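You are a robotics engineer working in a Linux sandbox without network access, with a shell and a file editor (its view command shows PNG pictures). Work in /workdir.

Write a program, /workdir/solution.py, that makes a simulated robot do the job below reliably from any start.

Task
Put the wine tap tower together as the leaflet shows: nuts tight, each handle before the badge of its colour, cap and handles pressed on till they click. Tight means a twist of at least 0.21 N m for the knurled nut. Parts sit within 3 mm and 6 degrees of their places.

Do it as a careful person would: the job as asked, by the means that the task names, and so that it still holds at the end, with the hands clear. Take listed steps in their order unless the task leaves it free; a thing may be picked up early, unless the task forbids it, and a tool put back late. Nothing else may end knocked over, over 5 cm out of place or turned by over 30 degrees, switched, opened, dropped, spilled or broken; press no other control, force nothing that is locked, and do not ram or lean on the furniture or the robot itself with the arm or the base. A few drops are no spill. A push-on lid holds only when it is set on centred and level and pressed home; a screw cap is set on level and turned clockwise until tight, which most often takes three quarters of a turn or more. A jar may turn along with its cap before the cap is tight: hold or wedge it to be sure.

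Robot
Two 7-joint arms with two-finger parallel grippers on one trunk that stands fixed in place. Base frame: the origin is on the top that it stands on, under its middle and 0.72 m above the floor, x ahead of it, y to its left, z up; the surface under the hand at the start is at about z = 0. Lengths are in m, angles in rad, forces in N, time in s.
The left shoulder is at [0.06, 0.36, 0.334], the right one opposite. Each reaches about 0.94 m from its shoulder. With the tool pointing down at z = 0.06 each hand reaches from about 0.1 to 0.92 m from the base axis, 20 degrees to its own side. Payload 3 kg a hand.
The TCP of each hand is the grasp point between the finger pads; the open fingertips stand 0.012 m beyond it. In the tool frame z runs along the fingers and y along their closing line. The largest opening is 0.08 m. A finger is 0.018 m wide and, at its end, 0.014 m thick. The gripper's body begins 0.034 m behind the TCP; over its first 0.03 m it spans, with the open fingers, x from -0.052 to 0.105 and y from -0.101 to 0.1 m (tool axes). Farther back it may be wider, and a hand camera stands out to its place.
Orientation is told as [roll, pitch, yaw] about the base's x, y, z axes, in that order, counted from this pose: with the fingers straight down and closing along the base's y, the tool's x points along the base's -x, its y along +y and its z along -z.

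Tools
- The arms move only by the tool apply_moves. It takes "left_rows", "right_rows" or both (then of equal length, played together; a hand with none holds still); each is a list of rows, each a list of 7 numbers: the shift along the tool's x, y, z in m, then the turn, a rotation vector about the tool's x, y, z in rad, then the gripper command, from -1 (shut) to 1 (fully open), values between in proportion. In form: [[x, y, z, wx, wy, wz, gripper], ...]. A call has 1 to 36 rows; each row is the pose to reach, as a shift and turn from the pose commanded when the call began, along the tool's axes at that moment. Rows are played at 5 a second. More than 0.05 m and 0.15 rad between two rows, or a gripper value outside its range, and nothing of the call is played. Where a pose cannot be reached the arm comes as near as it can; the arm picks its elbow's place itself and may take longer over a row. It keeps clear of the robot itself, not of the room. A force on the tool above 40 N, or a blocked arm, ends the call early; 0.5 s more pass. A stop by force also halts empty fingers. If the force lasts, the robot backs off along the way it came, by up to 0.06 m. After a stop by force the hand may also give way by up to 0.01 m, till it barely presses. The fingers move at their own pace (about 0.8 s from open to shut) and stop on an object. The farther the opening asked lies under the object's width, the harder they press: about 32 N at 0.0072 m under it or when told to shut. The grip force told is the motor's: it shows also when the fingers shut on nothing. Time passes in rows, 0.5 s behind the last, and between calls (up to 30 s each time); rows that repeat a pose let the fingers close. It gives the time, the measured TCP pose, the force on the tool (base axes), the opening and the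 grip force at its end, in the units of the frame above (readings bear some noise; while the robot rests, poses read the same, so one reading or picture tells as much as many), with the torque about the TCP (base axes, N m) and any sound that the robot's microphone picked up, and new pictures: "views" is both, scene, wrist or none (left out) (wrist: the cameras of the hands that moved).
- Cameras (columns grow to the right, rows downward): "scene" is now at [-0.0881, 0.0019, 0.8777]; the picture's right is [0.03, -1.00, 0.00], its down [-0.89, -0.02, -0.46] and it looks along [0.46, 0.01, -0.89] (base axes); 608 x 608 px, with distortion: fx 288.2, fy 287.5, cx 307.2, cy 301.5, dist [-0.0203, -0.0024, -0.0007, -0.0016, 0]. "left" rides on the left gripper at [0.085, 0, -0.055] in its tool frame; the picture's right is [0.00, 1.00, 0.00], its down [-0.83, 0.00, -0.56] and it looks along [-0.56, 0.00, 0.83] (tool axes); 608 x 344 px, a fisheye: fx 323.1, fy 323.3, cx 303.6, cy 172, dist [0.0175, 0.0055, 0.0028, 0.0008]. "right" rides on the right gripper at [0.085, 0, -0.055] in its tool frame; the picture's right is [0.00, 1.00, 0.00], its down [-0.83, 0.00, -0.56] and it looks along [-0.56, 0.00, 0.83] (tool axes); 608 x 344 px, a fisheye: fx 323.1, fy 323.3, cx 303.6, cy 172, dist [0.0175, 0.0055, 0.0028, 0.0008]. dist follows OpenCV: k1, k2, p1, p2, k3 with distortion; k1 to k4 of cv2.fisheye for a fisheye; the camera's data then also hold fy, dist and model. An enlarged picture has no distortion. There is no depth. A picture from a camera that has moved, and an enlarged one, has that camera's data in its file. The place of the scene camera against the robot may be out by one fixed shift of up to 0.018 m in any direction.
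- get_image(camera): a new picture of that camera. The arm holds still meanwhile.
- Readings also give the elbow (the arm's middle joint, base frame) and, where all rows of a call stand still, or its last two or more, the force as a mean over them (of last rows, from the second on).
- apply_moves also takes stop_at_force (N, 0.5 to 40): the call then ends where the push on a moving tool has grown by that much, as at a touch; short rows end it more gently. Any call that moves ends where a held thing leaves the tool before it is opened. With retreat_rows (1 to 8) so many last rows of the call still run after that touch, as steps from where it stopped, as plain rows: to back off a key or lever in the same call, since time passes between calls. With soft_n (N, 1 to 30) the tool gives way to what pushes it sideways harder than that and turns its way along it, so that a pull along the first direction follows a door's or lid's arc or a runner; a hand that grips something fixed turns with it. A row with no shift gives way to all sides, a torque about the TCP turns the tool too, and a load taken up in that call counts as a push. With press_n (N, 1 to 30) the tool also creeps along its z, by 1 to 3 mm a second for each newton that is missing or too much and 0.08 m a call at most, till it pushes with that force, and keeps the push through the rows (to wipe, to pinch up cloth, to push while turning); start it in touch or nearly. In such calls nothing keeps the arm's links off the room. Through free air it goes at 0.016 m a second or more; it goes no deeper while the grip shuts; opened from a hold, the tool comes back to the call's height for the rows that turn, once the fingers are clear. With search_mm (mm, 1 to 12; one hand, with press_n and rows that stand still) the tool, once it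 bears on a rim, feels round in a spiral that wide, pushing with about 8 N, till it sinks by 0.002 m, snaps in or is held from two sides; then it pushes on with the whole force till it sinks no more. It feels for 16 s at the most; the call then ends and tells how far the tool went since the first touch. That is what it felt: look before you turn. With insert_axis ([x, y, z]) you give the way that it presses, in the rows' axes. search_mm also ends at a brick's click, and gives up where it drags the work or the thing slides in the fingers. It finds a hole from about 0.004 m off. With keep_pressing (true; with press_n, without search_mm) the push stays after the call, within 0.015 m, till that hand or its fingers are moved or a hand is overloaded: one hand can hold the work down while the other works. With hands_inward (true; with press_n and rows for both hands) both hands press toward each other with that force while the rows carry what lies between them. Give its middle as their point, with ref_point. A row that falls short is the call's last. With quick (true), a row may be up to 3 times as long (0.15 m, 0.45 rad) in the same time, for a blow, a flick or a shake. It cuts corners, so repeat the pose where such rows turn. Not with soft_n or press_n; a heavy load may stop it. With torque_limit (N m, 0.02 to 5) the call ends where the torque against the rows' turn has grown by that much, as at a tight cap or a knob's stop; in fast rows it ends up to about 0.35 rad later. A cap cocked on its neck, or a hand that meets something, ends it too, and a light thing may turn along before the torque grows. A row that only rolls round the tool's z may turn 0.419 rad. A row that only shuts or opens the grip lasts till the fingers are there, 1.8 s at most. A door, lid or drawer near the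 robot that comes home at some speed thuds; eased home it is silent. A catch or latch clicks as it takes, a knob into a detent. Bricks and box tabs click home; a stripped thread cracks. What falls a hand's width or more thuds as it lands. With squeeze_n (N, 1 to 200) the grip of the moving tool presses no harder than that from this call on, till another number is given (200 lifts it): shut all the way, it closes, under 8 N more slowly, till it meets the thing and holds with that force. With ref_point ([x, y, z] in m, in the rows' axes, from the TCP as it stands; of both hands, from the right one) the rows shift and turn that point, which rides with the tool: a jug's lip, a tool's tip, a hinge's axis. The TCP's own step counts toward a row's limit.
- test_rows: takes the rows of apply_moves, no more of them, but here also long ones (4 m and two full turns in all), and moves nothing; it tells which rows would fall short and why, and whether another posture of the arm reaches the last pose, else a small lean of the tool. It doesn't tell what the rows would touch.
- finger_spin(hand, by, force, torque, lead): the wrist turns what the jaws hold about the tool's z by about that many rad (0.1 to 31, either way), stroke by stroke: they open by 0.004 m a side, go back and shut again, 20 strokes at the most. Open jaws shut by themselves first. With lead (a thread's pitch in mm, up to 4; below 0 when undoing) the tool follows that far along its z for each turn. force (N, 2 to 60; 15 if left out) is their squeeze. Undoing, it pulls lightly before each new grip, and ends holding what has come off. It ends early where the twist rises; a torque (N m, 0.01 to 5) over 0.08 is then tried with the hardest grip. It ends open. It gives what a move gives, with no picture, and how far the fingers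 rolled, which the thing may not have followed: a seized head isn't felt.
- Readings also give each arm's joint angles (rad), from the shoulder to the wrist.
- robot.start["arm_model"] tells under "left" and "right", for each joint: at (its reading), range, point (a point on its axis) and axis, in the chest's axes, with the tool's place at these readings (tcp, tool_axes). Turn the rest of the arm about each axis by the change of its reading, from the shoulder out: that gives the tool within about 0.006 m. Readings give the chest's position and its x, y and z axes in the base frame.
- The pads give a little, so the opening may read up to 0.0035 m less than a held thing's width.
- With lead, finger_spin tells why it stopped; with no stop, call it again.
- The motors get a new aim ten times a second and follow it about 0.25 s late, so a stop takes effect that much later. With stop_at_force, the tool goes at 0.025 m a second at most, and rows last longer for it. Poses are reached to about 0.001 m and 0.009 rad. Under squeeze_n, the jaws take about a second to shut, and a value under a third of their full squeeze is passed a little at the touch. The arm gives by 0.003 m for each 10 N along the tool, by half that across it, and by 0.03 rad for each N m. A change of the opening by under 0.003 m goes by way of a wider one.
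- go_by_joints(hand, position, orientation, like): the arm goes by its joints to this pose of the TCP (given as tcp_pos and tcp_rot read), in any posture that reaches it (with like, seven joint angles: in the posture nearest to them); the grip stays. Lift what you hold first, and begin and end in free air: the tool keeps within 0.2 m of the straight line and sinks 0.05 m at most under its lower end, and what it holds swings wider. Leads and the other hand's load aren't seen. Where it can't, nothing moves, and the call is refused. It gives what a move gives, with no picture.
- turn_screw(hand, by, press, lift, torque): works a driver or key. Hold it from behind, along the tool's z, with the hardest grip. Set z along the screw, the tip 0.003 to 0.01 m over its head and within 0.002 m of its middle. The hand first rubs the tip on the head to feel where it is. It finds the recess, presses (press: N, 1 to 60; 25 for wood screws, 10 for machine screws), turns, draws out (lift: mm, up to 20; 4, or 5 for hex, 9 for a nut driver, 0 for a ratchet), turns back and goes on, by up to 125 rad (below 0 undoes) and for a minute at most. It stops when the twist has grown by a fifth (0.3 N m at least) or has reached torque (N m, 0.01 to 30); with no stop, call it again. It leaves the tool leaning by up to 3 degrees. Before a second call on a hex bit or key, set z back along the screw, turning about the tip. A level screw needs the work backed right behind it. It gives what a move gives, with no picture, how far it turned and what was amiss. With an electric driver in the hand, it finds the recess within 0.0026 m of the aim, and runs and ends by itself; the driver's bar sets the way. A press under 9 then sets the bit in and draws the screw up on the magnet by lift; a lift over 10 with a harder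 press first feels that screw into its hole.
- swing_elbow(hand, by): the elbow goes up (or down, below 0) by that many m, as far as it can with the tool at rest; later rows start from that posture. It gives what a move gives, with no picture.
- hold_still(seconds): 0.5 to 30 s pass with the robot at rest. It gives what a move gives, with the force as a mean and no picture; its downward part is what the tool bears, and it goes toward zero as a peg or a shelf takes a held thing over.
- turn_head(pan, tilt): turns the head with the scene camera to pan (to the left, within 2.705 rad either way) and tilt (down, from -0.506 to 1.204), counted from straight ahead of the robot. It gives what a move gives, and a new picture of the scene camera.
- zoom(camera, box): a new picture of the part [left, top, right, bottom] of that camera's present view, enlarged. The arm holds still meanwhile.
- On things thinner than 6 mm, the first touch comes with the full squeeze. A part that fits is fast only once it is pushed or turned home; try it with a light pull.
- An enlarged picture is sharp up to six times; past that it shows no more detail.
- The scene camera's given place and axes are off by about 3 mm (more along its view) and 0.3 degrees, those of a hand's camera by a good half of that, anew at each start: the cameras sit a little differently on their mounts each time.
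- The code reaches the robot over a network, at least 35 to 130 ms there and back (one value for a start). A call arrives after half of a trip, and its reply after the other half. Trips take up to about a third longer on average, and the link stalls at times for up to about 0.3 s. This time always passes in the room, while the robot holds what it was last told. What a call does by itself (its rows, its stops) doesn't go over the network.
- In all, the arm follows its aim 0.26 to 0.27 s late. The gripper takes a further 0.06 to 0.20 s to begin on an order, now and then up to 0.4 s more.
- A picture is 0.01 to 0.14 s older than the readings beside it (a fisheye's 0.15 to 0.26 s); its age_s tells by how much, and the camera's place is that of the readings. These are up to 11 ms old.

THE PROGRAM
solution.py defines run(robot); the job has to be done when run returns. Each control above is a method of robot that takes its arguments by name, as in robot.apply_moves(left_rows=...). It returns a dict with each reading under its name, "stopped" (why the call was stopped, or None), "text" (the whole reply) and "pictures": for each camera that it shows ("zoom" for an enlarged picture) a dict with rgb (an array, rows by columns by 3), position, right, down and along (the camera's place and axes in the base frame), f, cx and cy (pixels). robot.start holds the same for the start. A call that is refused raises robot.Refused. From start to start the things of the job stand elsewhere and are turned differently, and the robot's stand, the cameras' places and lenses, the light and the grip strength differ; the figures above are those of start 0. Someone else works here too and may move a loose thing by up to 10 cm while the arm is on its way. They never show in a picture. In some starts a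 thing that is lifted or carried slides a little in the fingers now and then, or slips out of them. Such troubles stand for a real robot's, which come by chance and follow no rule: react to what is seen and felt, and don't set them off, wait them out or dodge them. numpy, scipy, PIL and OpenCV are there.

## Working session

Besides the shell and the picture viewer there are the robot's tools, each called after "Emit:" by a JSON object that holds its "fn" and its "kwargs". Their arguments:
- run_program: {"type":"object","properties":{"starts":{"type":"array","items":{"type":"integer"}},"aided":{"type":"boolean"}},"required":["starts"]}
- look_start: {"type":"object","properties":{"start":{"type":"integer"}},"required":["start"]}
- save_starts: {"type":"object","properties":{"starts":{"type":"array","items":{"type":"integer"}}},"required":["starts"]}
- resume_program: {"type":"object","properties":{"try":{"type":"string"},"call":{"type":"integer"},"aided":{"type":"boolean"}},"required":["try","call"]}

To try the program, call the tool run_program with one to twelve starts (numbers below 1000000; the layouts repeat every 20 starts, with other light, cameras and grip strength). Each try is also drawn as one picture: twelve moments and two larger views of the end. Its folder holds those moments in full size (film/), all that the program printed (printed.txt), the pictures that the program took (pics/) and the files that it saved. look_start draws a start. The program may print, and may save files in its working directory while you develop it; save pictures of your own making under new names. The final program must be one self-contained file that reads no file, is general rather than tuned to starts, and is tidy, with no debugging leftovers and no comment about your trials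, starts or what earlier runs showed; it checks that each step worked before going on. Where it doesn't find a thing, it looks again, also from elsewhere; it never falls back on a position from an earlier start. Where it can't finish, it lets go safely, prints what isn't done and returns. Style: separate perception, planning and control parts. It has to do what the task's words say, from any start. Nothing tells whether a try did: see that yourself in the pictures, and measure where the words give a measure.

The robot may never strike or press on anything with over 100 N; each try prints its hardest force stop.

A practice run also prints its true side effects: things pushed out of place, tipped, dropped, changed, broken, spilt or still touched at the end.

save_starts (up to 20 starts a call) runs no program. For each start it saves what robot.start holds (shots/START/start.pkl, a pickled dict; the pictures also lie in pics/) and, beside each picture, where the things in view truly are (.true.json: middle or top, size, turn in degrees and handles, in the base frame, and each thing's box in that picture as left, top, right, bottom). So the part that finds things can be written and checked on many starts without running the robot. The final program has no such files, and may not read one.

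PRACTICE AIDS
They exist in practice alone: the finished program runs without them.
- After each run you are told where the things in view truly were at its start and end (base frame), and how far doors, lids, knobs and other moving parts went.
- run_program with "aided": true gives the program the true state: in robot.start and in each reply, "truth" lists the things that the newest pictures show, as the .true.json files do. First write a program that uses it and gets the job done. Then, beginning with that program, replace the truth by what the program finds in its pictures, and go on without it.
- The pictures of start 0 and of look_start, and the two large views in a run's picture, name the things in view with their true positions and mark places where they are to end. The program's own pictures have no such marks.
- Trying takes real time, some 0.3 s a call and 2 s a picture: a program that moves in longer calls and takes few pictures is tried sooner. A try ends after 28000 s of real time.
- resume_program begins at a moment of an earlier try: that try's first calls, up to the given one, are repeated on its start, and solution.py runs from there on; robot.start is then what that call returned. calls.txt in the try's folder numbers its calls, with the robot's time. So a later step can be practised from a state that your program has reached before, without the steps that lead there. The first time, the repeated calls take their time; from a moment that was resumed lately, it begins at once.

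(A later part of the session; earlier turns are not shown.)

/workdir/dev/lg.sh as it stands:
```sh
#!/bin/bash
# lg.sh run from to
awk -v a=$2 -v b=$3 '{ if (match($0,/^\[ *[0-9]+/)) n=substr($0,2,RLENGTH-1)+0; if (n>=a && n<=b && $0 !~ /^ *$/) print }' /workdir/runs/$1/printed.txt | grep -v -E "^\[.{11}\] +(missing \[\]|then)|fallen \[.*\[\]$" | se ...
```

Emit:
{"fn": "run_program", "kwargs": {"starts": [6,7,9,10,11,12,13,17,18,19,1,4], "aided": true}}

```text
start 6: the program ran to its end; ended at 1516 s after 745 calls; force stops 0; side effects: tap lever on the floor; picture: runs/035_start6/film.png
truly, at the start (base frame, m): brass lever middle [0.344, 0.448, 0.038], turned -90.0 degrees; nylon washer middle [0.292, 0.433, 0.012], turned -83.0 degrees; brass lever middle [0.344, 0.396, 0.038], turned -90.0 degrees; nylon washer middle [0.304, 0.39, 0.012], turned -97.0 degrees; brass lever middle [0.344, 0.344, 0.038], turned -90.0 degrees; nylon washer middle [0.293, 0.345, 0.012], turned -89.0 degrees; brass lever middle [0.344, 0.292, 0.038], turned -90.0 degrees; nylon washer middle [0.294, 0.305, 0.012], turned -94.0 degrees; knurled nut middle [0.257, -0.197, 0.019], turned -92.0 degrees; green handle middle [0.324, -0.296, 0.048], turned -90.0 degrees; knurled nut middle [0.266, -0.246, 0.019], turned -91.0 degrees; yellow handle middle [0.324, -0.192, 0.048], turned -90.0 degrees; knurled nut middle [0.25, -0.295, 0.019], turned -87.0 degrees; pink handle middle [0.324, -0.348, 0.048], turned -90.0 degrees; knurled nut middle [0.251, -0.351, 0.019], turned -105.0 degrees; red handle middle [0.324, -0.244, 0.048], turned -90.0 degrees
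truly, at the end (base frame, m): brass lever middle [0.335, 0.006, 0.212], turned -89.0 degrees; nylon washer middle [0.334, -0.082, 0.208], turned 28.0 degrees; brass lever middle [0.195, 0.803, -0.707], turned -107.0 degrees; nylon washer middle [0.334, 0.182, 0.208], turned -95.0 degrees; brass lever middle [0.334, -0.082, 0.212], turned -148.0 degrees; nylon washer middle [0.293, 0.345, 0.012], turned -89.0 degrees; brass lever middle [0.334, 0.182, 0.212], turned -67.0 degrees; nylon washer middle [0.294, 0.305, 0.012], turned -94.0 degrees; knurled nut middle [0.334, -0.082, 0.212], turned -84.0 degrees; green handle middle [0.324, -0.296, 0.048], turned -90.0 degrees; knurled nut middle [0.266, -0.246, 0.019], turned -91.0 degrees; yellow handle middle [0.324, -0.192, 0.048], turned -90.0 degrees; knurled nut middle [0.334, 0.182, 0.212], turned -160.0 degrees; knurled nut middle [0.251, -0.351, 0.019], turned -105.0 degrees; red handle middle [0.324, -0.244, 0.048], turned -90.0 degrees; tower cap middle [0.434, 0.05, 0.243], turned -78.0 degrees

start 7: the program ran to its end; ended at 1308 s after 660 calls; force stops 0; side effects: none; picture: runs/035_start7/film.png
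truly, at the start (base frame, m): brass lever middle [0.344, 0.448, 0.038], turned -90.0 degrees; nylon washer middle [0.276, 0.432, 0.012], turned -91.0 degrees; brass lever middle [0.344, 0.396, 0.038], turned -90.0 degrees; nylon washer middle [0.302, 0.359, 0.012], turned -101.0 degrees; brass lever middle [0.344, 0.344, 0.038], turned -90.0 degrees; nylon washer middle [0.264, 0.344, 0.02], turned -90.0 degrees; brass lever middle [0.344, 0.292, 0.038], turned -90.0 degrees; nylon washer middle [0.307, 0.31, 0.012], turned -69.0 degrees; knurled nut middle [0.266, -0.181, 0.019], turned -93.0 degrees; green handle middle [0.324, -0.296, 0.048], turned -90.0 degrees; knurled nut middle [0.237, -0.237, 0.019], turned -88.0 degrees; yellow handle middle [0.324, -0.192, 0.048], turned -90.0 degrees; knurled nut middle [0.242, -0.292, 0.019], turned -99.0 degrees; pink handle middle [0.324, -0.348, 0.048], turned -90.0 degrees; knurled nut middle [0.26, -0.347, 0.019], turned -92.0 degrees; red handle middle [0.324, -0.244, 0.048], turned -90.0 degrees
truly, at the end (base frame, m): brass lever middle [0.343, 0.448, 0.038], turned -56.0 degrees; nylon washer middle [0.276, 0.432, 0.012], turned -91.0 degrees; brass lever middle [0.334, -0.083, 0.212], turned 165.0 degrees; nylon washer middle [0.303, 0.359, 0.012], turned -102.0 degrees; brass lever middle [0.334, 0.095, 0.212], turned -89.0 degrees; nylon washer middle [0.334, 0.094, 0.208], turned -66.0 degrees; brass lever middle [0.334, 0.182, 0.212], turned -67.0 degrees; nylon washer middle [0.334, 0.182, 0.208], turned -68.0 degrees; knurled nut middle [0.276, -0.144, 0.018], turned 31.0 degrees; green handle middle [0.323, -0.297, 0.048], turned -91.0 degrees; knurled nut middle [0.334, 0.094, 0.212], turned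 -87.0 degrees; yellow handle middle [0.324, -0.192, 0.048], turned -90.0 degrees; knurled nut middle [0.242, -0.292, 0.019], turned -99.0 degrees; pink handle middle [0.324, -0.348, 0.048], turned -90.0 degrees; knurled nut middle [0.26, -0.347, 0.019], turned -92.0 degrees; red handle middle [0.334, -0.083, 0.261], turned -176.0 degrees

start 9: the program ran to its end; ended at 1262 s after 662 calls; force stops 1, the hardest at 40 N; side effects: none; picture: runs/035_start9/film.png
truly, at the start (base frame, m): brass lever middle [0.344, 0.448, 0.038], turned -90.0 degrees; nylon washer middle [0.309, 0.422, 0.012], turned -94.0 degrees; brass lever middle [0.344, 0.396, 0.038], turned -90.0 degrees; nylon washer middle [0.301, 0.315, 0.012], turned -81.0 degrees; brass lever middle [0.344, 0.344, 0.038], turned -90.0 degrees; nylon washer middle [0.303, 0.355, 0.012], turned -91.0 degrees; brass lever middle [0.344, 0.292, 0.038], turned -90.0 degrees; nylon washer middle [0.264, 0.292, 0.02], turned -90.0 degrees; knurled nut middle [0.252, -0.187, 0.019], turned -85.0 degrees; green handle middle [0.324, -0.296, 0.048], turned -90.0 degrees; knurled nut middle [0.249, -0.243, 0.019], turned -87.0 degrees; yellow handle middle [0.324, -0.192, 0.048], turned -90.0 degrees; knurled nut middle [0.239, -0.294, 0.019], turned -84.0 degrees; pink handle middle [0.324, -0.348, 0.048], turned -90.0 degrees; knurled nut middle [0.241, -0.354, 0.019], turned -87.0 degrees; red handle middle [0.324, -0.244, 0.048], turned -90.0 degrees
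truly, at the end (base frame, m): brass lever middle [0.334, 0.183, 0.212], turned -120.0 degrees; nylon washer middle [0.334, -0.082, 0.208], turned -100.0 degrees; brass lever middle [0.334, 0.006, 0.212], turned -81.0 degrees; nylon washer middle [0.301, 0.315, 0.012], turned -81.0 degrees; brass lever middle [0.399, 0.203, 0.222], turned -101.0 degrees; nylon washer middle [0.334, 0.007, 0.208], turned -99.0 degrees; brass lever middle [0.334, -0.082, 0.212], turned -91.0 degrees; nylon washer middle [0.264, 0.292, 0.02], turned -80.0 degrees; knurled nut middle [0.334, 0.006, 0.212], turned -85.0 degrees; green handle middle [0.334, 0.183, 0.261], turned -92.0 degrees; knurled nut middle [0.334, -0.082, 0.212], turned -101.0 degrees; yellow handle middle [0.324, -0.192, 0.048], turned -90.0 degrees; knurled nut middle [0.239, -0.294, 0.019], turned -84.0 degrees; pink handle middle [0.324, -0.348, 0.048], turned -90.0 degrees; knurled nut middle [0.241, -0.354, 0.019], turned -87.0 degrees; red handle middle [0.324, -0.244, 0.048], turned -90.0 degrees

start 10: the program ran to its end; ended at 1665 s after 863 calls; force stops 0; side effects: none; picture: runs/035_start10/film.png
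truly, at the start (base frame, m): brass lever middle [0.344, 0.448, 0.038], turned -90.0 degrees; nylon washer middle [0.309, 0.44, 0.012], turned -103.0 degrees; brass lever middle [0.344, 0.396, 0.038], turned -90.0 degrees; nylon washer middle [0.299, 0.391, 0.012], turned -95.0 degrees; brass lever middle [0.344, 0.344, 0.038], turned -90.0 degrees; nylon washer middle [0.308, 0.336, 0.012], turned -109.0 degrees; brass lever middle [0.344, 0.292, 0.038], turned -90.0 degrees; nylon washer middle [0.264, 0.31, 0.012], turned -89.0 degrees; knurled nut middle [0.253, -0.19, 0.019], turned -109.0 degrees; green handle middle [0.324, -0.296, 0.048], turned -90.0 degrees; knurled nut middle [0.245, -0.248, 0.019], turned -88.0 degrees; yellow handle middle [0.324, -0.192, 0.048], turned -90.0 degrees; knurled nut middle [0.236, -0.297, 0.019], turned -86.0 degrees; pink handle middle [0.324, -0.348, 0.048], turned -90.0 degrees; knurled nut middle [0.252, -0.353, 0.019], turned -97.0 degrees; red handle middle [0.324, -0.244, 0.048], turned -90.0 degrees
truly, at the end (base frame, m): brass lever middle [0.333, 0.006, 0.212], turned -125.0 degrees; nylon washer middle [0.333, 0.006, 0.208], turned -127.0 degrees; brass lever middle [0.334, 0.094, 0.212], turned -90.0 degrees; nylon washer middle [0.159, 0.54, 0.01], turned 71.0 degrees; brass lever middle [0.335, 0.182, 0.212], turned -89.0 degrees; nylon washer middle [0.335, 0.182, 0.208], turned -89.0 degrees; brass lever middle [0.344, 0.292, 0.038], turned -90.0 degrees; nylon washer middle [0.264, 0.31, 0.012], turned -89.0 degrees; knurled nut middle [0.334, 0.182, 0.212], turned 99.0 degrees; green handle middle [0.324, -0.296, 0.048], turned -90.0 degrees; knurled nut middle [0.245, -0.248, 0.019], turned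 -88.0 degrees; yellow handle middle [0.334, 0.094, 0.261], turned 122.0 degrees; knurled nut middle [0.236, -0.297, 0.019], turned -86.0 degrees; pink handle middle [0.333, 0.006, 0.261], turned 106.0 degrees; knurled nut middle [0.252, -0.353, 0.019], turned -97.0 degrees; red handle middle [0.324, -0.244, 0.048], turned -90.0 degrees

start 11: the program ran to its end; ended at 1897 s after 879 calls; force stops 0; side effects: none; picture: runs/035_start11/film.png
truly, at the start (base frame, m): brass lever middle [0.344, 0.448, 0.038], turned -90.0 degrees; nylon washer middle [0.264, 0.448, 0.02], turned -90.0 degrees; brass lever middle [0.344, 0.396, 0.038], turned -90.0 degrees; nylon washer middle [0.282, 0.384, 0.012], turned -82.0 degrees; brass lever middle [0.344, 0.344, 0.038], turned -90.0 degrees; nylon washer middle [0.264, 0.344, 0.02], turned -90.0 degrees; brass lever middle [0.344, 0.292, 0.038], turned -90.0 degrees; nylon washer middle [0.302, 0.336, 0.012], turned -87.0 degrees; knurled nut middle [0.26, -0.191, 0.019], turned -101.0 degrees; green handle middle [0.324, -0.296, 0.048], turned -90.0 degrees; knurled nut middle [0.244, -0.244, 0.019], turned -90.0 degrees; yellow handle middle [0.324, -0.192, 0.048], turned -90.0 degrees; knurled nut middle [0.271, -0.293, 0.019], turned -86.0 degrees; pink handle middle [0.324, -0.348, 0.048], turned -90.0 degrees; knurled nut middle [0.252, -0.348, 0.019], turned -87.0 degrees; red handle middle [0.324, -0.244, 0.048], turned -90.0 degrees
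truly, at the end (base frame, m): brass lever middle [0.334, -0.081, 0.212], turned -90.0 degrees; nylon washer middle [0.334, -0.082, 0.208], turned -167.0 degrees; brass lever middle [0.334, 0.182, 0.212], turned -90.0 degrees; nylon washer middle [0.282, 0.384, 0.012], turned -82.0 degrees; brass lever middle [0.334, 0.006, 0.212], turned -94.0 degrees; nylon washer middle [0.564, -0.257, 0.01], turned -146.0 degrees; brass lever middle [0.344, 0.292, 0.038], turned -90.0 degrees; nylon washer middle [0.334, 0.006, 0.208], turned -64.0 degrees; knurled nut middle [0.26, -0.191, 0.019], turned -101.0 degrees; green handle middle [0.401, -0.114, 0.239], turned -88.0 degrees; knurled nut middle [0.04, -0.239, 0.011], turned -8.0 degrees; yellow handle middle [0.324, -0.192, 0.048], turned -90.0 degrees; knurled nut middle [0.271, -0.293, 0.019], turned -86.0 degrees; pink handle middle [0.324, -0.348, 0.048], turned -90.0 degrees; knurled nut middle [0.252, -0.348, 0.019], turned -87.0 degrees; red handle middle [0.334, -0.081, 0.261], turned -66.0 degrees

start 12: the program ran to its end; ended at 2602 s after 1150 calls; force stops 0; side effects: none; picture: runs/035_start12/film.png
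truly, at the start (base frame, m): brass lever middle [0.344, 0.448, 0.038], turned -90.0 degrees; nylon washer middle [0.3, 0.409, 0.012], turned -81.0 degrees; brass lever middle [0.344, 0.396, 0.038], turned -90.0 degrees; nylon washer middle [0.264, 0.396, 0.02], turned -90.0 degrees; brass lever middle [0.344, 0.344, 0.038], turned -90.0 degrees; nylon washer middle [0.307, 0.303, 0.012], turned -108.0 degrees; brass lever middle [0.344, 0.292, 0.038], turned -90.0 degrees; nylon washer middle [0.312, 0.351, 0.012], turned -90.0 degrees; knurled nut middle [0.274, -0.183, 0.019], turned -92.0 degrees; green handle middle [0.324, -0.296, 0.048], turned -90.0 degrees; knurled nut middle [0.254, -0.236, 0.019], turned -80.0 degrees; yellow handle middle [0.324, -0.192, 0.048], turned -90.0 degrees; knurled nut middle [0.249, -0.292, 0.019], turned -86.0 degrees; pink handle middle [0.324, -0.348, 0.048], turned -90.0 degrees; knurled nut middle [0.237, -0.348, 0.019], turned -82.0 degrees; red handle middle [0.324, -0.244, 0.048], turned -90.0 degrees
truly, at the end (base frame, m): brass lever middle [0.335, 0.006, 0.212], turned -90.0 degrees; nylon washer middle [0.312, 0.41, 0.012], turned -81.0 degrees; brass lever middle [0.299, 0.345, 0.02], turned -152.0 degrees; nylon washer middle [0.334, 0.182, 0.208], turned -54.0 degrees; brass lever middle [0.379, 0.232, 0.007], turned 70.0 degrees; nylon washer middle [0.334, 0.182, 0.216], turned -126.0 degrees; brass lever middle [0.334, 0.182, 0.212], turned 158.0 degrees; nylon washer middle [0.309, 0.34, 0.012], turned -82.0 degrees; knurled nut middle [0.274, -0.183, 0.019], turned -91.0 degrees; green handle middle [0.324, -0.296, 0.048], turned -90.0 degrees; knurled nut middle [0.551, -0.273, 0.016], turned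 -68.0 degrees; yellow handle middle [0.324, -0.192, 0.048], turned -90.0 degrees; knurled nut middle [0.334, 0.182, 0.214], turned -57.0 degrees; pink handle middle [0.324, -0.348, 0.048], turned -90.0 degrees; knurled nut middle [0.599, 0.06, 0.011], turned -117.0 degrees; red handle middle [0.324, -0.244, 0.048], turned -90.0 degrees

start 13: the program ran to its end; ended at 1254 s after 649 calls; force stops 0; side effects: none; picture: runs/035_start13/film.png
truly, at the start (base frame, m): brass lever middle [0.344, 0.448, 0.038], turned -90.0 degrees; nylon washer middle [0.297, 0.445, 0.012], turned -95.0 degrees; brass lever middle [0.344, 0.396, 0.038], turned -90.0 degrees; nylon washer middle [0.279, 0.393, 0.016], turned -99.0 degrees; brass lever middle [0.344, 0.344, 0.038], turned -90.0 degrees; nylon washer middle [0.264, 0.344, 0.02], turned -90.0 degrees; brass lever middle [0.344, 0.292, 0.038], turned -90.0 degrees; nylon washer middle [0.303, 0.329, 0.012], turned -93.0 degrees; knurled nut middle [0.244, -0.192, 0.019], turned -90.0 degrees; green handle middle [0.324, -0.296, 0.048], turned -90.0 degrees; knurled nut middle [0.244, -0.244, 0.019], turned -90.0 degrees; yellow handle middle [0.324, -0.192, 0.048], turned -90.0 degrees; knurled nut middle [0.267, -0.296, 0.019], turned -96.0 degrees; pink handle middle [0.324, -0.348, 0.048], turned -90.0 degrees; knurled nut middle [0.276, -0.346, 0.019], turned -93.0 degrees; red handle middle [0.324, -0.244, 0.048], turned -90.0 degrees
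truly, at the end (base frame, m): brass lever middle [0.334, 0.007, 0.212], turned -81.0 degrees; nylon washer middle [0.297, 0.445, 0.012], turned -95.0 degrees; brass lever middle [0.202, 0.496, 0.007], turned 121.0 degrees; nylon washer middle [0.671, 0.196, 0.004], turned -97.0 degrees; brass lever middle [0.334, 0.182, 0.212], turned -91.0 degrees; nylon washer middle [0.334, 0.182, 0.208], turned -96.0 degrees; brass lever middle [0.333, -0.082, 0.212], turned -91.0 degrees; nylon washer middle [0.303, 0.329, 0.012], turned -93.0 degrees; knurled nut middle [0.334, 0.182, 0.212], turned -91.0 degrees; green handle middle [0.324, -0.296, 0.048], turned -90.0 degrees; knurled nut middle [0.244, -0.244, 0.019], turned -90.0 degrees; yellow handle middle [0.324, -0.192, 0.048], turned -90.0 degrees; knurled nut middle [0.267, -0.296, 0.019], turned -96.0 degrees; pink handle middle [0.334, 0.007, 0.261], turned 153.0 degrees; knurled nut middle [0.276, -0.346, 0.019], turned -93.0 degrees; red handle middle [0.306, -0.172, 0.018], turned -24.0 degrees

start 17: the program ran to its end; ended at 1884 s after 938 calls; force stops 0; side effects: none; picture: runs/035_start17/film.png
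truly, at the start (base frame, m): brass lever middle [0.344, 0.448, 0.038], turned -90.0 degrees; nylon washer middle [0.308, 0.381, 0.012], turned -75.0 degrees; brass lever middle [0.344, 0.396, 0.038], turned -90.0 degrees; nylon washer middle [0.264, 0.396, 0.02], turned -90.0 degrees; brass lever middle [0.344, 0.344, 0.038], turned -90.0 degrees; nylon washer middle [0.303, 0.301, 0.012], turned -73.0 degrees; brass lever middle [0.344, 0.292, 0.038], turned -90.0 degrees; nylon washer middle [0.264, 0.292, 0.02], turned -90.0 degrees; knurled nut middle [0.234, -0.194, 0.019], turned -91.0 degrees; green handle middle [0.324, -0.296, 0.048], turned -90.0 degrees; knurled nut middle [0.234, -0.244, 0.019], turned -92.0 degrees; yellow handle middle [0.324, -0.192, 0.048], turned -90.0 degrees; knurled nut middle [0.259, -0.293, 0.019], turned -88.0 degrees; pink handle middle [0.324, -0.348, 0.048], turned -90.0 degrees; knurled nut middle [0.249, -0.356, 0.019], turned -75.0 degrees; red handle middle [0.324, -0.244, 0.048], turned -90.0 degrees
truly, at the end (base frame, m): brass lever middle [0.334, 0.006, 0.212], turned -68.0 degrees; nylon washer middle [0.308, 0.381, 0.012], turned -75.0 degrees; brass lever middle [0.334, 0.094, 0.212], turned -79.0 degrees; nylon washer middle [0.334, 0.094, 0.208], turned -38.0 degrees; brass lever middle [0.334, -0.082, 0.212], turned -83.0 degrees; nylon washer middle [0.303, 0.301, 0.012], turned -73.0 degrees; brass lever middle [0.344, 0.292, 0.038], turned -90.0 degrees; nylon washer middle [0.334, -0.082, 0.208], turned -171.0 degrees; knurled nut middle [0.334, 0.094, 0.212], turned -46.0 degrees; green handle middle [0.324, -0.296, 0.048], turned -90.0 degrees; knurled nut middle [0.234, -0.244, 0.019], turned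 -92.0 degrees; yellow handle middle [0.317, -0.197, 0.049], turned -88.0 degrees; knurled nut middle [0.259, -0.293, 0.019], turned -88.0 degrees; pink handle middle [0.352, -0.143, 0.011], turned 95.0 degrees; knurled nut middle [0.249, -0.356, 0.019], turned -75.0 degrees; red handle middle [0.334, -0.082, 0.261], turned 140.0 degrees

start 18: the program ran to its end; ended at 1705 s after 814 calls; force stops 0; side effects: none; picture: runs/035_start18/film.png
truly, at the start (base frame, m): brass lever middle [0.344, 0.448, 0.038], turned -90.0 degrees; nylon washer middle [0.3, 0.416, 0.012], turned -81.0 degrees; brass lever middle [0.344, 0.396, 0.038], turned -90.0 degrees; nylon washer middle [0.3, 0.363, 0.012], turned -92.0 degrees; brass lever middle [0.344, 0.344, 0.038], turned -90.0 degrees; nylon washer middle [0.264, 0.344, 0.02], turned -90.0 degrees; brass lever middle [0.344, 0.292, 0.038], turned -90.0 degrees; nylon washer middle [0.308, 0.304, 0.012], turned -76.0 degrees; knurled nut middle [0.242, -0.189, 0.019], turned -87.0 degrees; green handle middle [0.324, -0.296, 0.048], turned -90.0 degrees; knurled nut middle [0.268, -0.241, 0.019], turned -88.0 degrees; yellow handle middle [0.324, -0.192, 0.048], turned -90.0 degrees; knurled nut middle [0.244, -0.296, 0.019], turned -90.0 degrees; pink handle middle [0.324, -0.348, 0.048], turned -90.0 degrees; knurled nut middle [0.27, -0.355, 0.019], turned -66.0 degrees; red handle middle [0.324, -0.244, 0.048], turned -90.0 degrees
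truly, at the end (base frame, m): brass lever middle [0.334, 0.006, 0.212], turned -91.0 degrees; nylon washer middle [0.335, -0.082, 0.208], turned -116.0 degrees; brass lever middle [0.437, 0.187, 0.215], turned -81.0 degrees; nylon washer middle [0.3, 0.362, 0.012], turned -93.0 degrees; brass lever middle [0.334, 0.182, 0.212], turned -90.0 degrees; nylon washer middle [0.334, 0.182, 0.208], turned -23.0 degrees; brass lever middle [0.335, -0.082, 0.212], turned -90.0 degrees; nylon washer middle [0.308, 0.304, 0.012], turned -76.0 degrees; knurled nut middle [0.334, 0.182, 0.212], turned 54.0 degrees; green handle middle [0.316, -0.3, 0.049], turned -85.0 degrees; knurled nut middle [0.268, -0.241, 0.019], turned -88.0 degrees; yellow handle middle [0.324, -0.192, 0.048], turned -90.0 degrees; knurled nut middle [0.244, -0.296, 0.019], turned -90.0 degrees; pink handle middle [0.334, 0.006, 0.261], turned -113.0 degrees; knurled nut middle [0.27, -0.355, 0.019], turned -66.0 degrees; red handle middle [0.335, -0.082, 0.261], turned 78.0 degrees

start 19: the program ran to its end; ended at 842 s after 456 calls; force stops 0; side effects: none; picture: runs/035_start19/film.png
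truly, at the start (base frame, m): brass lever middle [0.344, 0.448, 0.038], turned -90.0 degrees; nylon washer middle [0.294, 0.447, 0.012], turned -95.0 degrees; brass lever middle [0.344, 0.396, 0.038], turned -90.0 degrees; nylon washer middle [0.277, 0.402, 0.016], turned -59.0 degrees; brass lever middle [0.344, 0.344, 0.038], turned -90.0 degrees; nylon washer middle [0.3, 0.298, 0.012], turned -100.0 degrees; brass lever middle [0.344, 0.292, 0.038], turned -90.0 degrees; nylon washer middle [0.264, 0.292, 0.02], turned -90.0 degrees; knurled nut middle [0.275, -0.189, 0.019], turned -104.0 degrees; green handle middle [0.324, -0.296, 0.048], turned -90.0 degrees; knurled nut middle [0.254, -0.24, 0.019], turned -91.0 degrees; yellow handle middle [0.324, -0.192, 0.048], turned -90.0 degrees; knurled nut middle [0.239, -0.299, 0.019], turned -88.0 degrees; pink handle middle [0.324, -0.348, 0.048], turned -90.0 degrees; knurled nut middle [0.244, -0.348, 0.019], turned -90.0 degrees; red handle middle [0.324, -0.244, 0.048], turned -90.0 degrees
truly, at the end (base frame, m): brass lever middle [0.334, 0.094, 0.212], turned -83.0 degrees; nylon washer middle [0.294, 0.447, 0.012], turned -95.0 degrees; brass lever middle [0.334, -0.082, 0.212], turned -90.0 degrees; nylon washer middle [0.202, 0.414, 0.004], turned 61.0 degrees; brass lever middle [0.384, 0.33, 0.007], turned 156.0 degrees; nylon washer middle [0.3, 0.298, 0.012], turned -100.0 degrees; brass lever middle [0.343, 0.291, 0.038], turned -89.0 degrees; nylon washer middle [0.333, -0.082, 0.208], turned -169.0 degrees; green handle middle [0.324, -0.296, 0.048], turned -90.0 degrees; knurled nut middle [0.32, -0.22, 0.019], turned -37.0 degrees; yellow handle middle [0.324, -0.191, 0.048], turned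 -85.0 degrees; knurled nut middle [0.239, -0.299, 0.019], turned -88.0 degrees; pink handle middle [0.324, -0.348, 0.048], turned -90.0 degrees; knurled nut middle [0.244, -0.348, 0.019], turned -90.0 degrees; red handle middle [0.324, -0.244, 0.048], turned -91.0 degrees; tower cap middle [0.434, 0.05, 0.243], turned -105.0 degrees

start 1: the program ran to its end; ended at 1127 s after 589 calls; force stops 0; side effects: none; picture: runs/035_start1/film.png
truly, at the start (base frame, m): brass lever middle [0.344, 0.448, 0.038], turned -90.0 degrees; nylon washer middle [0.284, 0.447, 0.012], turned -85.0 degrees; brass lever middle [0.344, 0.396, 0.038], turned -90.0 degrees; nylon washer middle [0.301, 0.337, 0.012], turned -108.0 degrees; brass lever middle [0.344, 0.344, 0.038], turned -90.0 degrees; nylon washer middle [0.306, 0.297, 0.012], turned -76.0 degrees; brass lever middle [0.344, 0.292, 0.038], turned -90.0 degrees; nylon washer middle [0.264, 0.292, 0.02], turned -90.0 degrees; knurled nut middle [0.233, -0.186, 0.019], turned -89.0 degrees; green handle middle [0.324, -0.296, 0.048], turned -90.0 degrees; knurled nut middle [0.262, -0.241, 0.019], turned -92.0 degrees; yellow handle middle [0.324, -0.192, 0.048], turned -90.0 degrees; knurled nut middle [0.249, -0.296, 0.019], turned -85.0 degrees; pink handle middle [0.324, -0.348, 0.048], turned -90.0 degrees; knurled nut middle [0.259, -0.352, 0.019], turned -64.0 degrees; red handle middle [0.324, -0.244, 0.048], turned -90.0 degrees
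truly, at the end (base frame, m): brass lever middle [0.402, 0.407, 0.007], turned -70.0 degrees; nylon washer middle [0.284, 0.447, 0.012], turned -85.0 degrees; brass lever middle [0.334, 0.094, 0.212], turned 161.0 degrees; nylon washer middle [0.334, 0.006, 0.208], turned -108.0 degrees; brass lever middle [0.334, 0.006, 0.212], turned -102.0 degrees; nylon washer middle [0.306, 0.297, 0.012], turned -76.0 degrees; brass lever middle [0.344, 0.292, 0.038], turned -90.0 degrees; nylon washer middle [0.069, 0.415, 0.01], turned -5.0 degrees; knurled nut middle [0.277, -0.324, 0.019], turned -143.0 degrees; green handle middle [0.324, -0.296, 0.048], turned -90.0 degrees; knurled nut middle [0.334, 0.006, 0.212], turned -2.0 degrees; yellow handle middle [0.334, 0.094, 0.261], turned -124.0 degrees; knurled nut middle [0.245, -0.298, 0.019], turned -83.0 degrees; pink handle middle [0.324, -0.348, 0.048], turned -90.0 degrees; knurled nut middle [0.259, -0.352, 0.019], turned -64.0 degrees; red handle middle [0.323, -0.244, 0.048], turned -47.0 degrees

start 4: the program ran to its end; ended at 1395 s after 721 calls; force stops 0; side effects: none; picture: runs/035_start4/film.png
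truly, at the start (base frame, m): brass lever middle [0.344, 0.448, 0.038], turned -90.0 degrees; nylon washer middle [0.301, 0.404, 0.012], turned -80.0 degrees; brass lever middle [0.344, 0.396, 0.038], turned -90.0 degrees; nylon washer middle [0.264, 0.396, 0.02], turned -90.0 degrees; brass lever middle [0.344, 0.344, 0.038], turned -90.0 degrees; nylon washer middle [0.297, 0.355, 0.012], turned -83.0 degrees; brass lever middle [0.344, 0.292, 0.038], turned -90.0 degrees; nylon washer middle [0.298, 0.306, 0.012], turned -85.0 degrees; knurled nut middle [0.265, -0.19, 0.019], turned -83.0 degrees; green handle middle [0.324, -0.296, 0.048], turned -90.0 degrees; knurled nut middle [0.246, -0.244, 0.019], turned -87.0 degrees; yellow handle middle [0.324, -0.192, 0.048], turned -90.0 degrees; knurled nut middle [0.244, -0.296, 0.019], turned -90.0 degrees; pink handle middle [0.324, -0.348, 0.048], turned -90.0 degrees; knurled nut middle [0.235, -0.358, 0.019], turned -89.0 degrees; red handle middle [0.324, -0.244, 0.048], turned -90.0 degrees
truly, at the end (base frame, m): brass lever middle [0.334, 0.094, 0.212], turned -86.0 degrees; nylon washer middle [0.334, 0.094, 0.208], turned -79.0 degrees; brass lever middle [0.417, 0.34, 0.007], turned -75.0 degrees; nylon washer middle [0.334, 0.005, 0.208], turned 69.0 degrees; brass lever middle [0.334, 0.006, 0.212], turned -102.0 degrees; nylon washer middle [0.297, 0.355, 0.012], turned -83.0 degrees; brass lever middle [0.344, 0.292, 0.038], turned -90.0 degrees; nylon washer middle [0.298, 0.306, 0.012], turned -85.0 degrees; knurled nut middle [0.334, 0.006, 0.212], turned -113.0 degrees; green handle middle [0.324, -0.296, 0.048], turned -90.0 degrees; knurled nut middle [0.246, -0.244, 0.019], turned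 -87.0 degrees; yellow handle middle [0.291, 0.078, 0.024], turned 141.0 degrees; knurled nut middle [0.244, -0.296, 0.019], turned -90.0 degrees; pink handle middle [0.324, -0.348, 0.048], turned -90.0 degrees; knurled nut middle [0.235, -0.358, 0.019], turned -89.0 degrees; red handle middle [0.324, -0.244, 0.048], turned -90.0 degrees
```

```bash
cd /workdir; for d in runs/035_start*; do s=${d##*start}; grep -E "RESULT" $d/printed.txt | grep -E "forced|FAIL" | sed -E "s/^\[ *([0-9]+) +[0-9.]+\] +RESULT /\1 /; s/ forced//" | cut -c1-90 | tr '\n' ';' | sed "s/^/S$s: /"; echo; grep END $d/printed.txt; done
```

```text
S1: 218 ok washer 2 104;301 ok nut 2 151;454 ok lever 1 385;526 ok handle 1 118;582 FAIL lever 0 Trouble('there is no way to bring the lever over its place');
[ 587 1126.5] END cpu 610
S10: 141 ok cap None 147;207 ok lever 0 103;331 ok washer 0 219;557 ok nut 0 543;707 ok handle 1 239;792 ok washer 2 87;853 ok handle 2 120;
[ 853 1664.9] END cpu 677
S11: 136 ok cap None 142;281 ok lever 2 349;399 ok washer 2 219;515 FAIL nut 2 Hopeless('the nut could not be put on');689 FAIL handle 0 Hopeless('no green handle is to be found');783 ok washer 3 105;858 ok handle 3 120;
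[ 858 1896.6] END cpu 884
S12: 223 ok lever 0 220;575 FAIL washer 0 Hopeless('the washer could not be put on');918 FAIL nut 0 Hopeless('the nut could not be put on');1092 FAIL lever 1 IndexError('list index out of range');   getattr(job,'fit_'+name)(*[int(n)] if n is not None else []); _p('RESULT ok',name,n,'fo;
[1145 2601.5] END cpu 2110
S13: 269 ok washer 0 184;331 ok nut 0 112;399 ok lever 2 128;456 ok handle 2 102;571 FAIL washer 3 Hopeless('no hand can get at the washer');643 FAIL handle 3 Trouble('there is no way to bring the red handle over its place');
[ 648 1254.2] END cpu 563
S17: 165 ok lever 1 111;242 ok washer 1 135;449 ok nut 1 451;562 ok lever 2 217;732 FAIL handle 2 Hopeless('no pink handle is to be found');853 ok washer 3 184;932 ok handle 3 148;
[ 932 1883.6] END cpu 688
S18: 133 ok cap None 126;318 ok washer 0 303;468 ok nut 0 325;534 ok lever 2 124;636 ok handle 2 304;714 ok washer 3 79;812 ok handle 3 226;
[ 812 1704.8] END cpu 799
S19: 136 ok cap None 132;208 ok lever 3 126;262 ok washer 3 91;338 ok nut 3 132;452 ok lever 1 241;452 FAIL handle 1 Trouble('there is no free way for the right hand');452 FAIL lever 2  Trouble('there is no free way for the right hand');
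[ 452  842.3] END cpu 439
S4: 210 ok washer 2 125;417 ok nut 2 402;564 FAIL lever 0 Trouble('there is no way to bring the lever over its place');676 ok washer 1 122;721 FAIL handle 1 Hopeless('the yellow handle could not be put on');
[ 721 1395.3] END cpu 773
S6: 167 ok cap None 302;287 ok lever 3 239;355 ok washer 3 190;431 ok nut 3 128;491 ok lever 2 99;557 ok handle 2 125;646 ok washer 0 112;739 ok nut 0 163;
[ 739 1516.0] END cpu 1035
S7: 211 ok washer 1 102;291 ok nut 1 141;439 ok lever 3 384;511 ok handle 3 121;565 ok lever 0 80;611 ok washer 0 78;660 FAIL nut 0 Hopeless('the nut could not be put on');
[ 660 1308.3] END cpu 736
S9: 130 ok cap None 135;195 ok lever 2 115;247 ok washer 2 88;313 ok nut 2 124;460 ok lever 0 338;540 ok handle 0 136;603 ok washer 3 45;659 ok nut 3 112;
[ 659 1262.1] END cpu 535
```

```bash
cd /workdir; ls -l --time-style=full-iso runs/035_start*/printed.txt | awk '{print $7,$9}' | cut -c1-8,19-; cat > dev/lg2.sh <<'E'
#!/bin/bash
bash /workdir/dev/lg.sh $1 $2 $3 ${4:-150} | grep -v -E "^[0-9]+ (survey|missing|mounted|press|> heard|feel False|fallen \[[^]]*\] [0-9]+s \[.+\])" | sed -E 's/ \| err \[[^]]*\]//; s/ +/ /g; s/ cr 0.0//; s/ above//'
E
bash dev/lg2.sh 035_start1 527 590; echo; bash dev/lg2.sh 035_start4 420 565 | head -50
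```

```text
07:37:49 runs/035_start1/printed.txt
07:50:14 runs/035_start10/printed.txt
07:58:03 runs/035_start11/printed.txt
08:37:57 runs/035_start12/printed.txt
07:38:17 runs/035_start13/printed.txt
07:52:44 runs/035_start17/printed.txt
07:53:04 runs/035_start18/printed.txt
07:20:52 runs/035_start19/printed.txt
07:49:53 runs/035_start4/printed.txt
07:59:25 runs/035_start6/printed.txt
07:47:37 runs/035_start7/printed.txt
07:36:22 runs/035_start9/printed.txt
529 choose Seat lever left [0.344 0.448 0.057 0. 0.2 ] st 0.048 lean 0.20 skew 0.00 cost 0.97 3.9s
535 again lever [343.3 448.6 37.7] tilt 0.0 sc 0.91 tt 0 moved [-0.6 0.6 0.8]
546 FORCED lever [0.35 0.44 0.18]
 the lever slipped out of the fingers
563 reach_any left False 3 0.0s [0.224 0.429 0.332 0. 0.301]
572 + lever [397.4 402.1 7.7] tilt 89.4 sc 0.84 tt 90
572 choose Seat lever None 0.2s
572 choose Siding lever left [ 0.403 0.408 0.013 0.262 -0.05 ] st 0.038 lean -1.61 skew 0.50 cost 2.46 2.2s
 the lever is moved to a free place first
578 again lever [397.3 402.7 6.8] tilt 88.9 sc 0.81 tt 90 moved [-0.1 0.6 -0.8]
580 feel True tcp [403.4 408.8 13.0] foot None F [0.5 0.6 1.1] w 0.031
582 reach_any left False 0 0.0s []
 there is no way to bring the lever over its place
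582 RESULT FAIL lever 0 forced Trouble('there is no way to bring the lever over its place')
583 feel True tcp [402.1 408.0 19.7] foot [365.3 398.0 13.1] F [1.2 0.9 -0.7] w 0.0074
587 END cpu 610

420 choose Seat lever left [0.345 0.396 0.059 0. 0.3 ] st 0.048 lean 0.30 skew 0.00 cost 1.03 6.7s
426 again lever [343.9 396.3 37.7] tilt 0.0 sc 0.92 tt 0 moved [-0.2 0.1 -0.5]
438 FORCED lever [0.35 0.24 0.27]
 the lever slipped out of the fingers
469 + lever [366.7 256.4 6.0] tilt 93.4 sc 0.76 tt 90
469 choose Seat lever None 0.3s
469 choose Siding lever None 0.8s
469 choose thorough Siding lever None 5.2s
469 drag lever left [ 0.398 0.286 0.023 -0.471 -0.2 ] op 0.033 by [47.6 27.5] cost 0.90 6.8s
 the lever is moved to a free place first
474 feel True tcp [397.8 285.0 22.7] foot None F [0.4 -1.1 0.1] w 0.0338
475 wiped [-8.0 -3.4 -9.1] [-0.6 1.0 0.6]
494 + lever [377.0 264.6 5.7] tilt 93.0 sc 0.86 tt 95
494 choose Seat lever None 0.2s
494 choose Siding lever None 2.3s
494 choose thorough Siding lever None 6.3s
494 drag lever left [ 0.392 0.325 0.021 0.157 -0. ] op 0.080 by [38.6 10.4] cost 0.36 5.7s
 the lever is moved to a free place first
498 feel True tcp [391.6 325.3 21.0] foot None F [-0.1 -0.4 0.4] w 0.08
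499 wiped [0.4 0.2 -2.8] [0.4 0.8 0.5]
511 + lever [399.1 275.6 6.7] tilt 94.0 sc 0.86 tt 95
511 choose Seat lever None 0.2s
511 choose Siding lever None 0.7s
511 choose thorough Siding lever None 4.2s
511 drag lever left [ 0.414 0.329 0.023 0. -0. ] op 0.080 by [20.7 77.3] cost -0.14 9.2s
 the lever is moved to a free place first
516 feel True tcp [414.5 329.2 22.0] foot None F [0.5 -0.4 -0.3] w 0.08
517 wiped [-0.5 -0.5 -1.8] [-0.6 -0.9 2.7]
551 + lever [418.6 336.1 6.8] tilt 93.7 sc 0.86 tt 95
551 choose Seat lever None 0.2s
551 choose Siding lever left [ 0.424 0.342 0.013 0.28 -0.05 ] st 0.038 lean -1.70 skew 0.50 cost 2.47 2.6s
 the lever is moved to a free place first
558 again lever [418.7 336.2 6.1] tilt 94.0 sc 0.78 tt 95 moved [0.1 0.1 -0.7]
562 feel True tcp [424.9 342.2 12.9] foot None F [-0.2 -0.9 0.1] w 0.0308
564 reach_any left False 0 0.0s []
 there is no way to bring the lever over its place
564 RESULT FAIL lever 0 forced Trouble('there is no way to bring the lever over its place')
565 feel True tcp [424.0 342.3 12.7] foot [387.4 331.3 8.5] F [-0.3 -0.3 1.2] w 0.0075
```

```bash
cd /workdir; bash dev/lg2.sh 035_start13 572 650; echo; bash dev/lg2.sh 035_start19 420 453; echo;  bash dev/lg2.sh 035_start4 677 722 | head -30; echo; bash dev/lg2.sh 035_start7 612 661 | head -30
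```

```text
574 choose Seat red handle right [ 0.323 -0.242 0.074 0.8 0.3 ] st 0.065 lean 0.30 skew 0.00 cost 1.10 3.2s
580 again red handle [323.4 -244.5 49.5] tilt 0.0 sc 0.94 tt 0 moved [0.7 -1.8 2.1]
591 FORCED red handle [ 0.34 -0.18 0.31]
 the red handle slipped out of the fingers
622 + red handle [336.3 -113.2 52.3] tilt 0.0 sc 0.88 tt 0
622 choose Seat red handle None 0.3s
622 choose Siding red handle None 0.4s
622 choose thorough Siding red handle left [ 0.335 -0.114 0.079 0.884 -0.8 ] st 0.065 lean -0.80 skew 0.00 slanting cost 2.50 48.7s
 the red handle is moved to a free place first
630 again red handle [336.0 -114.5 53.5] tilt 0.0 sc 0.82 tt 0 moved [-0.3 -1.3 1.2]
643 reach_any left False 2 16.3s [ 0.515 -0.289 0.055 -2.8 0.75 ]
 there is no way to bring the red handle over its place
643 RESULT FAIL handle 3 forced Trouble('there is no way to bring the red handle over its place')
644 feel True tcp [316.9 -137.9 83.1] foot [317.6 -136.5 16.5] F [0.4 0.3 0.2] w 0.0238
648 END cpu 563

421 choose Seat lever right [ 0.573 -0.246 0.015 0.797 0.55 ] st 0.048 lean -1.10 skew 0.00 cost 3.45 1.2s
428 again lever [559.2 -260.0 5.9] tilt 93.7 sc 0.87 tt 95 moved [0.2 -0.1 -0.2]
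438 inhand lever [334.7 95.1 261.6] tilt 0.1 sc 0.80 tt 1 d [0.2 0.6 0.3]
447 feel True tcp [327.5 86.2 249.9] foot [335.0 94.4 201.4] F [-0.3 -0.5 -0.3] w 0.0071
452 RESULT ok lever 1 forced 241
452 reach_any right False 3 0.4s [ 0.48 -0.36 0.794 0. -0.7 ]
452 RESULT FAIL handle 1 forced Trouble('there is no free way for the right hand')
452 reach_any right False 3 0.3s [ 0.48 -0.36 0.794 0. -0.7 ]
 there is no free way for the right hand
452 reach_any right False 3 0.4s [ 0.48 -0.36 0.794 0. -0.7 ]
452 RESULT FAIL lever 2 Trouble('there is no free way for the right hand')
452 reach_any right False 3 0.3s [ 0.48 -0.36 0.794 0. -0.7 ]
 there is no free way for the right hand
452 END cpu 439

679 choose Seat yellow handle right [ 0.324 -0.191 0.076 1. 0.1 ] st 0.065 lean 0.10 skew 0.00 cost 1.14 1.9s
685 again yellow handle [324.0 -192.5 49.3] tilt 0.0 sc 0.88 tt 0 moved [-0.3 -1.8 0.4]
691 FORCED yellow handle [ 0.34 -0.13 0.31]
 the yellow handle slipped out of the fingers
713 + yellow handle [291.9 78.5 28.3] tilt 91.5 sc 0.75 tt 86
713 choose Seat yellow handle None 0.2s
713 choose Siding yellow handle None 0.6s
713 choose thorough Siding yellow handle None 3.4s
713 drag yellow handle right [ 0.257 0.033 0.054 -0.628 -0.7 ] op 0.080 by [-24.7 -24.7] cost 1.62 85.8s
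 the yellow handle is moved to a free place first
719 reach_any right True 2 11.8s [ 0.257 0.033 0.059 -0.628 -0.7 ]
721 reach_any right False 3 20.2s [ 0.48 -0.36 0.794 0. -0.7 ]
 there is no free way for the right hand
721 reach_any right False 3 20.6s [ 0.48 -0.36 0.794 0. -0.7 ]
 there is no free way for the right hand
721 reach_any right False 3 20.2s [ 0.48 -0.36 0.794 0. -0.7 ]
 there is no free way for the right hand
721 reach_any right False 3 18.2s [ 0.48 -0.36 0.794 0. -0.7 ]
 there is no free way for the right hand
721 reach_any right False 3 17.5s [ 0.48 -0.36 0.794 0. -0.7 ]
 there is no free way for the right hand
721 reach_any right False 3 20.4s [ 0.48 -0.36 0.794 0. -0.7 ]
 there is no free way for the right hand
721 reach_any right False 3 20.9s [ 0.48 -0.36 0.794 0. -0.7 ]
 there is no free way for the right hand
721 RESULT FAIL handle 1 forced Hopeless('the yellow handle could not be put on')
721 reach_any right False 3 20.2s [ 0.48 -0.36 0.794 0. -0.7 ]
 there is no free way for the right hand
721 END cpu 773

614 choose Seat nut left [ 0.266 -0.18 0.03 -2.6 0.2 ] st 0.021 lean 0.20 skew 0.00 cost 2.02 4.1s
620 again nut [266.3 -180.4 19.2] tilt 0.0 sc 0.79 tt 0 moved [0.2 -0.2 0.8]
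628 FORCED nut [ 0.27 -0.18 0.07]
 the nut slipped out of the fingers
645 + nut [275.8 -143.6 16.3] tilt 148.6 sc 0.76 tt 141
645 choose Seat nut None 0.3s
645 choose Siding nut right [ 0.276 -0.144 0.018 -1.463 0.05 ] st 0.011 lean 2.65 skew 0.07 cost 6.05 21.9s
 the nut is moved to a free place first
650 reach_any right True 3 9.4s [ 0.276 -0.144 0.059 -1.463 0.05 ]
653 again nut [275.3 -142.9 19.6] tilt 138.6 sc 0.85 tt 141 moved [-0.5 0.7 3.3]
659 feel True tcp [274.9 -142.6 28.0] foot None F [0.6 -0.4 -0.3] w 0.0407
 the fingers met something on their way round the nut
660 reach_any right False 3 17.4s [ 0.48 -0.36 0.794 0. -0.7 ]
 there is no free way for the right hand
660 reach_any right False 3 16.7s [ 0.48 -0.36 0.794 0. -0.7 ]
 there is no free way for the right hand
660 reach_any right False 3 18.1s [ 0.48 -0.36 0.794 0. -0.7 ]
 there is no free way for the right hand
660 reach_any right False 3 17.6s [ 0.48 -0.36 0.794 0. -0.7 ]
 there is no free way for the right hand
660 reach_any right False 3 17.5s [ 0.48 -0.36 0.794 0. -0.7 ]
 there is no free way for the right hand
660 reach_any right False 3 16.0s [ 0.48 -0.36 0.794 0. -0.7 ]
 there is no free way for the right hand
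660 reach_any right False 3 15.0s [ 0.48 -0.36 0.794 0. -0.7 ]
 there is no free way for the right hand
660 RESULT FAIL nut 0 forced Hopeless('the nut could not be put on')
660 reach_any right False 3 16.9s [ 0.48 -0.36 0.794 0. -0.7 ]
 there is no free way for the right hand
660 END cpu 736
```

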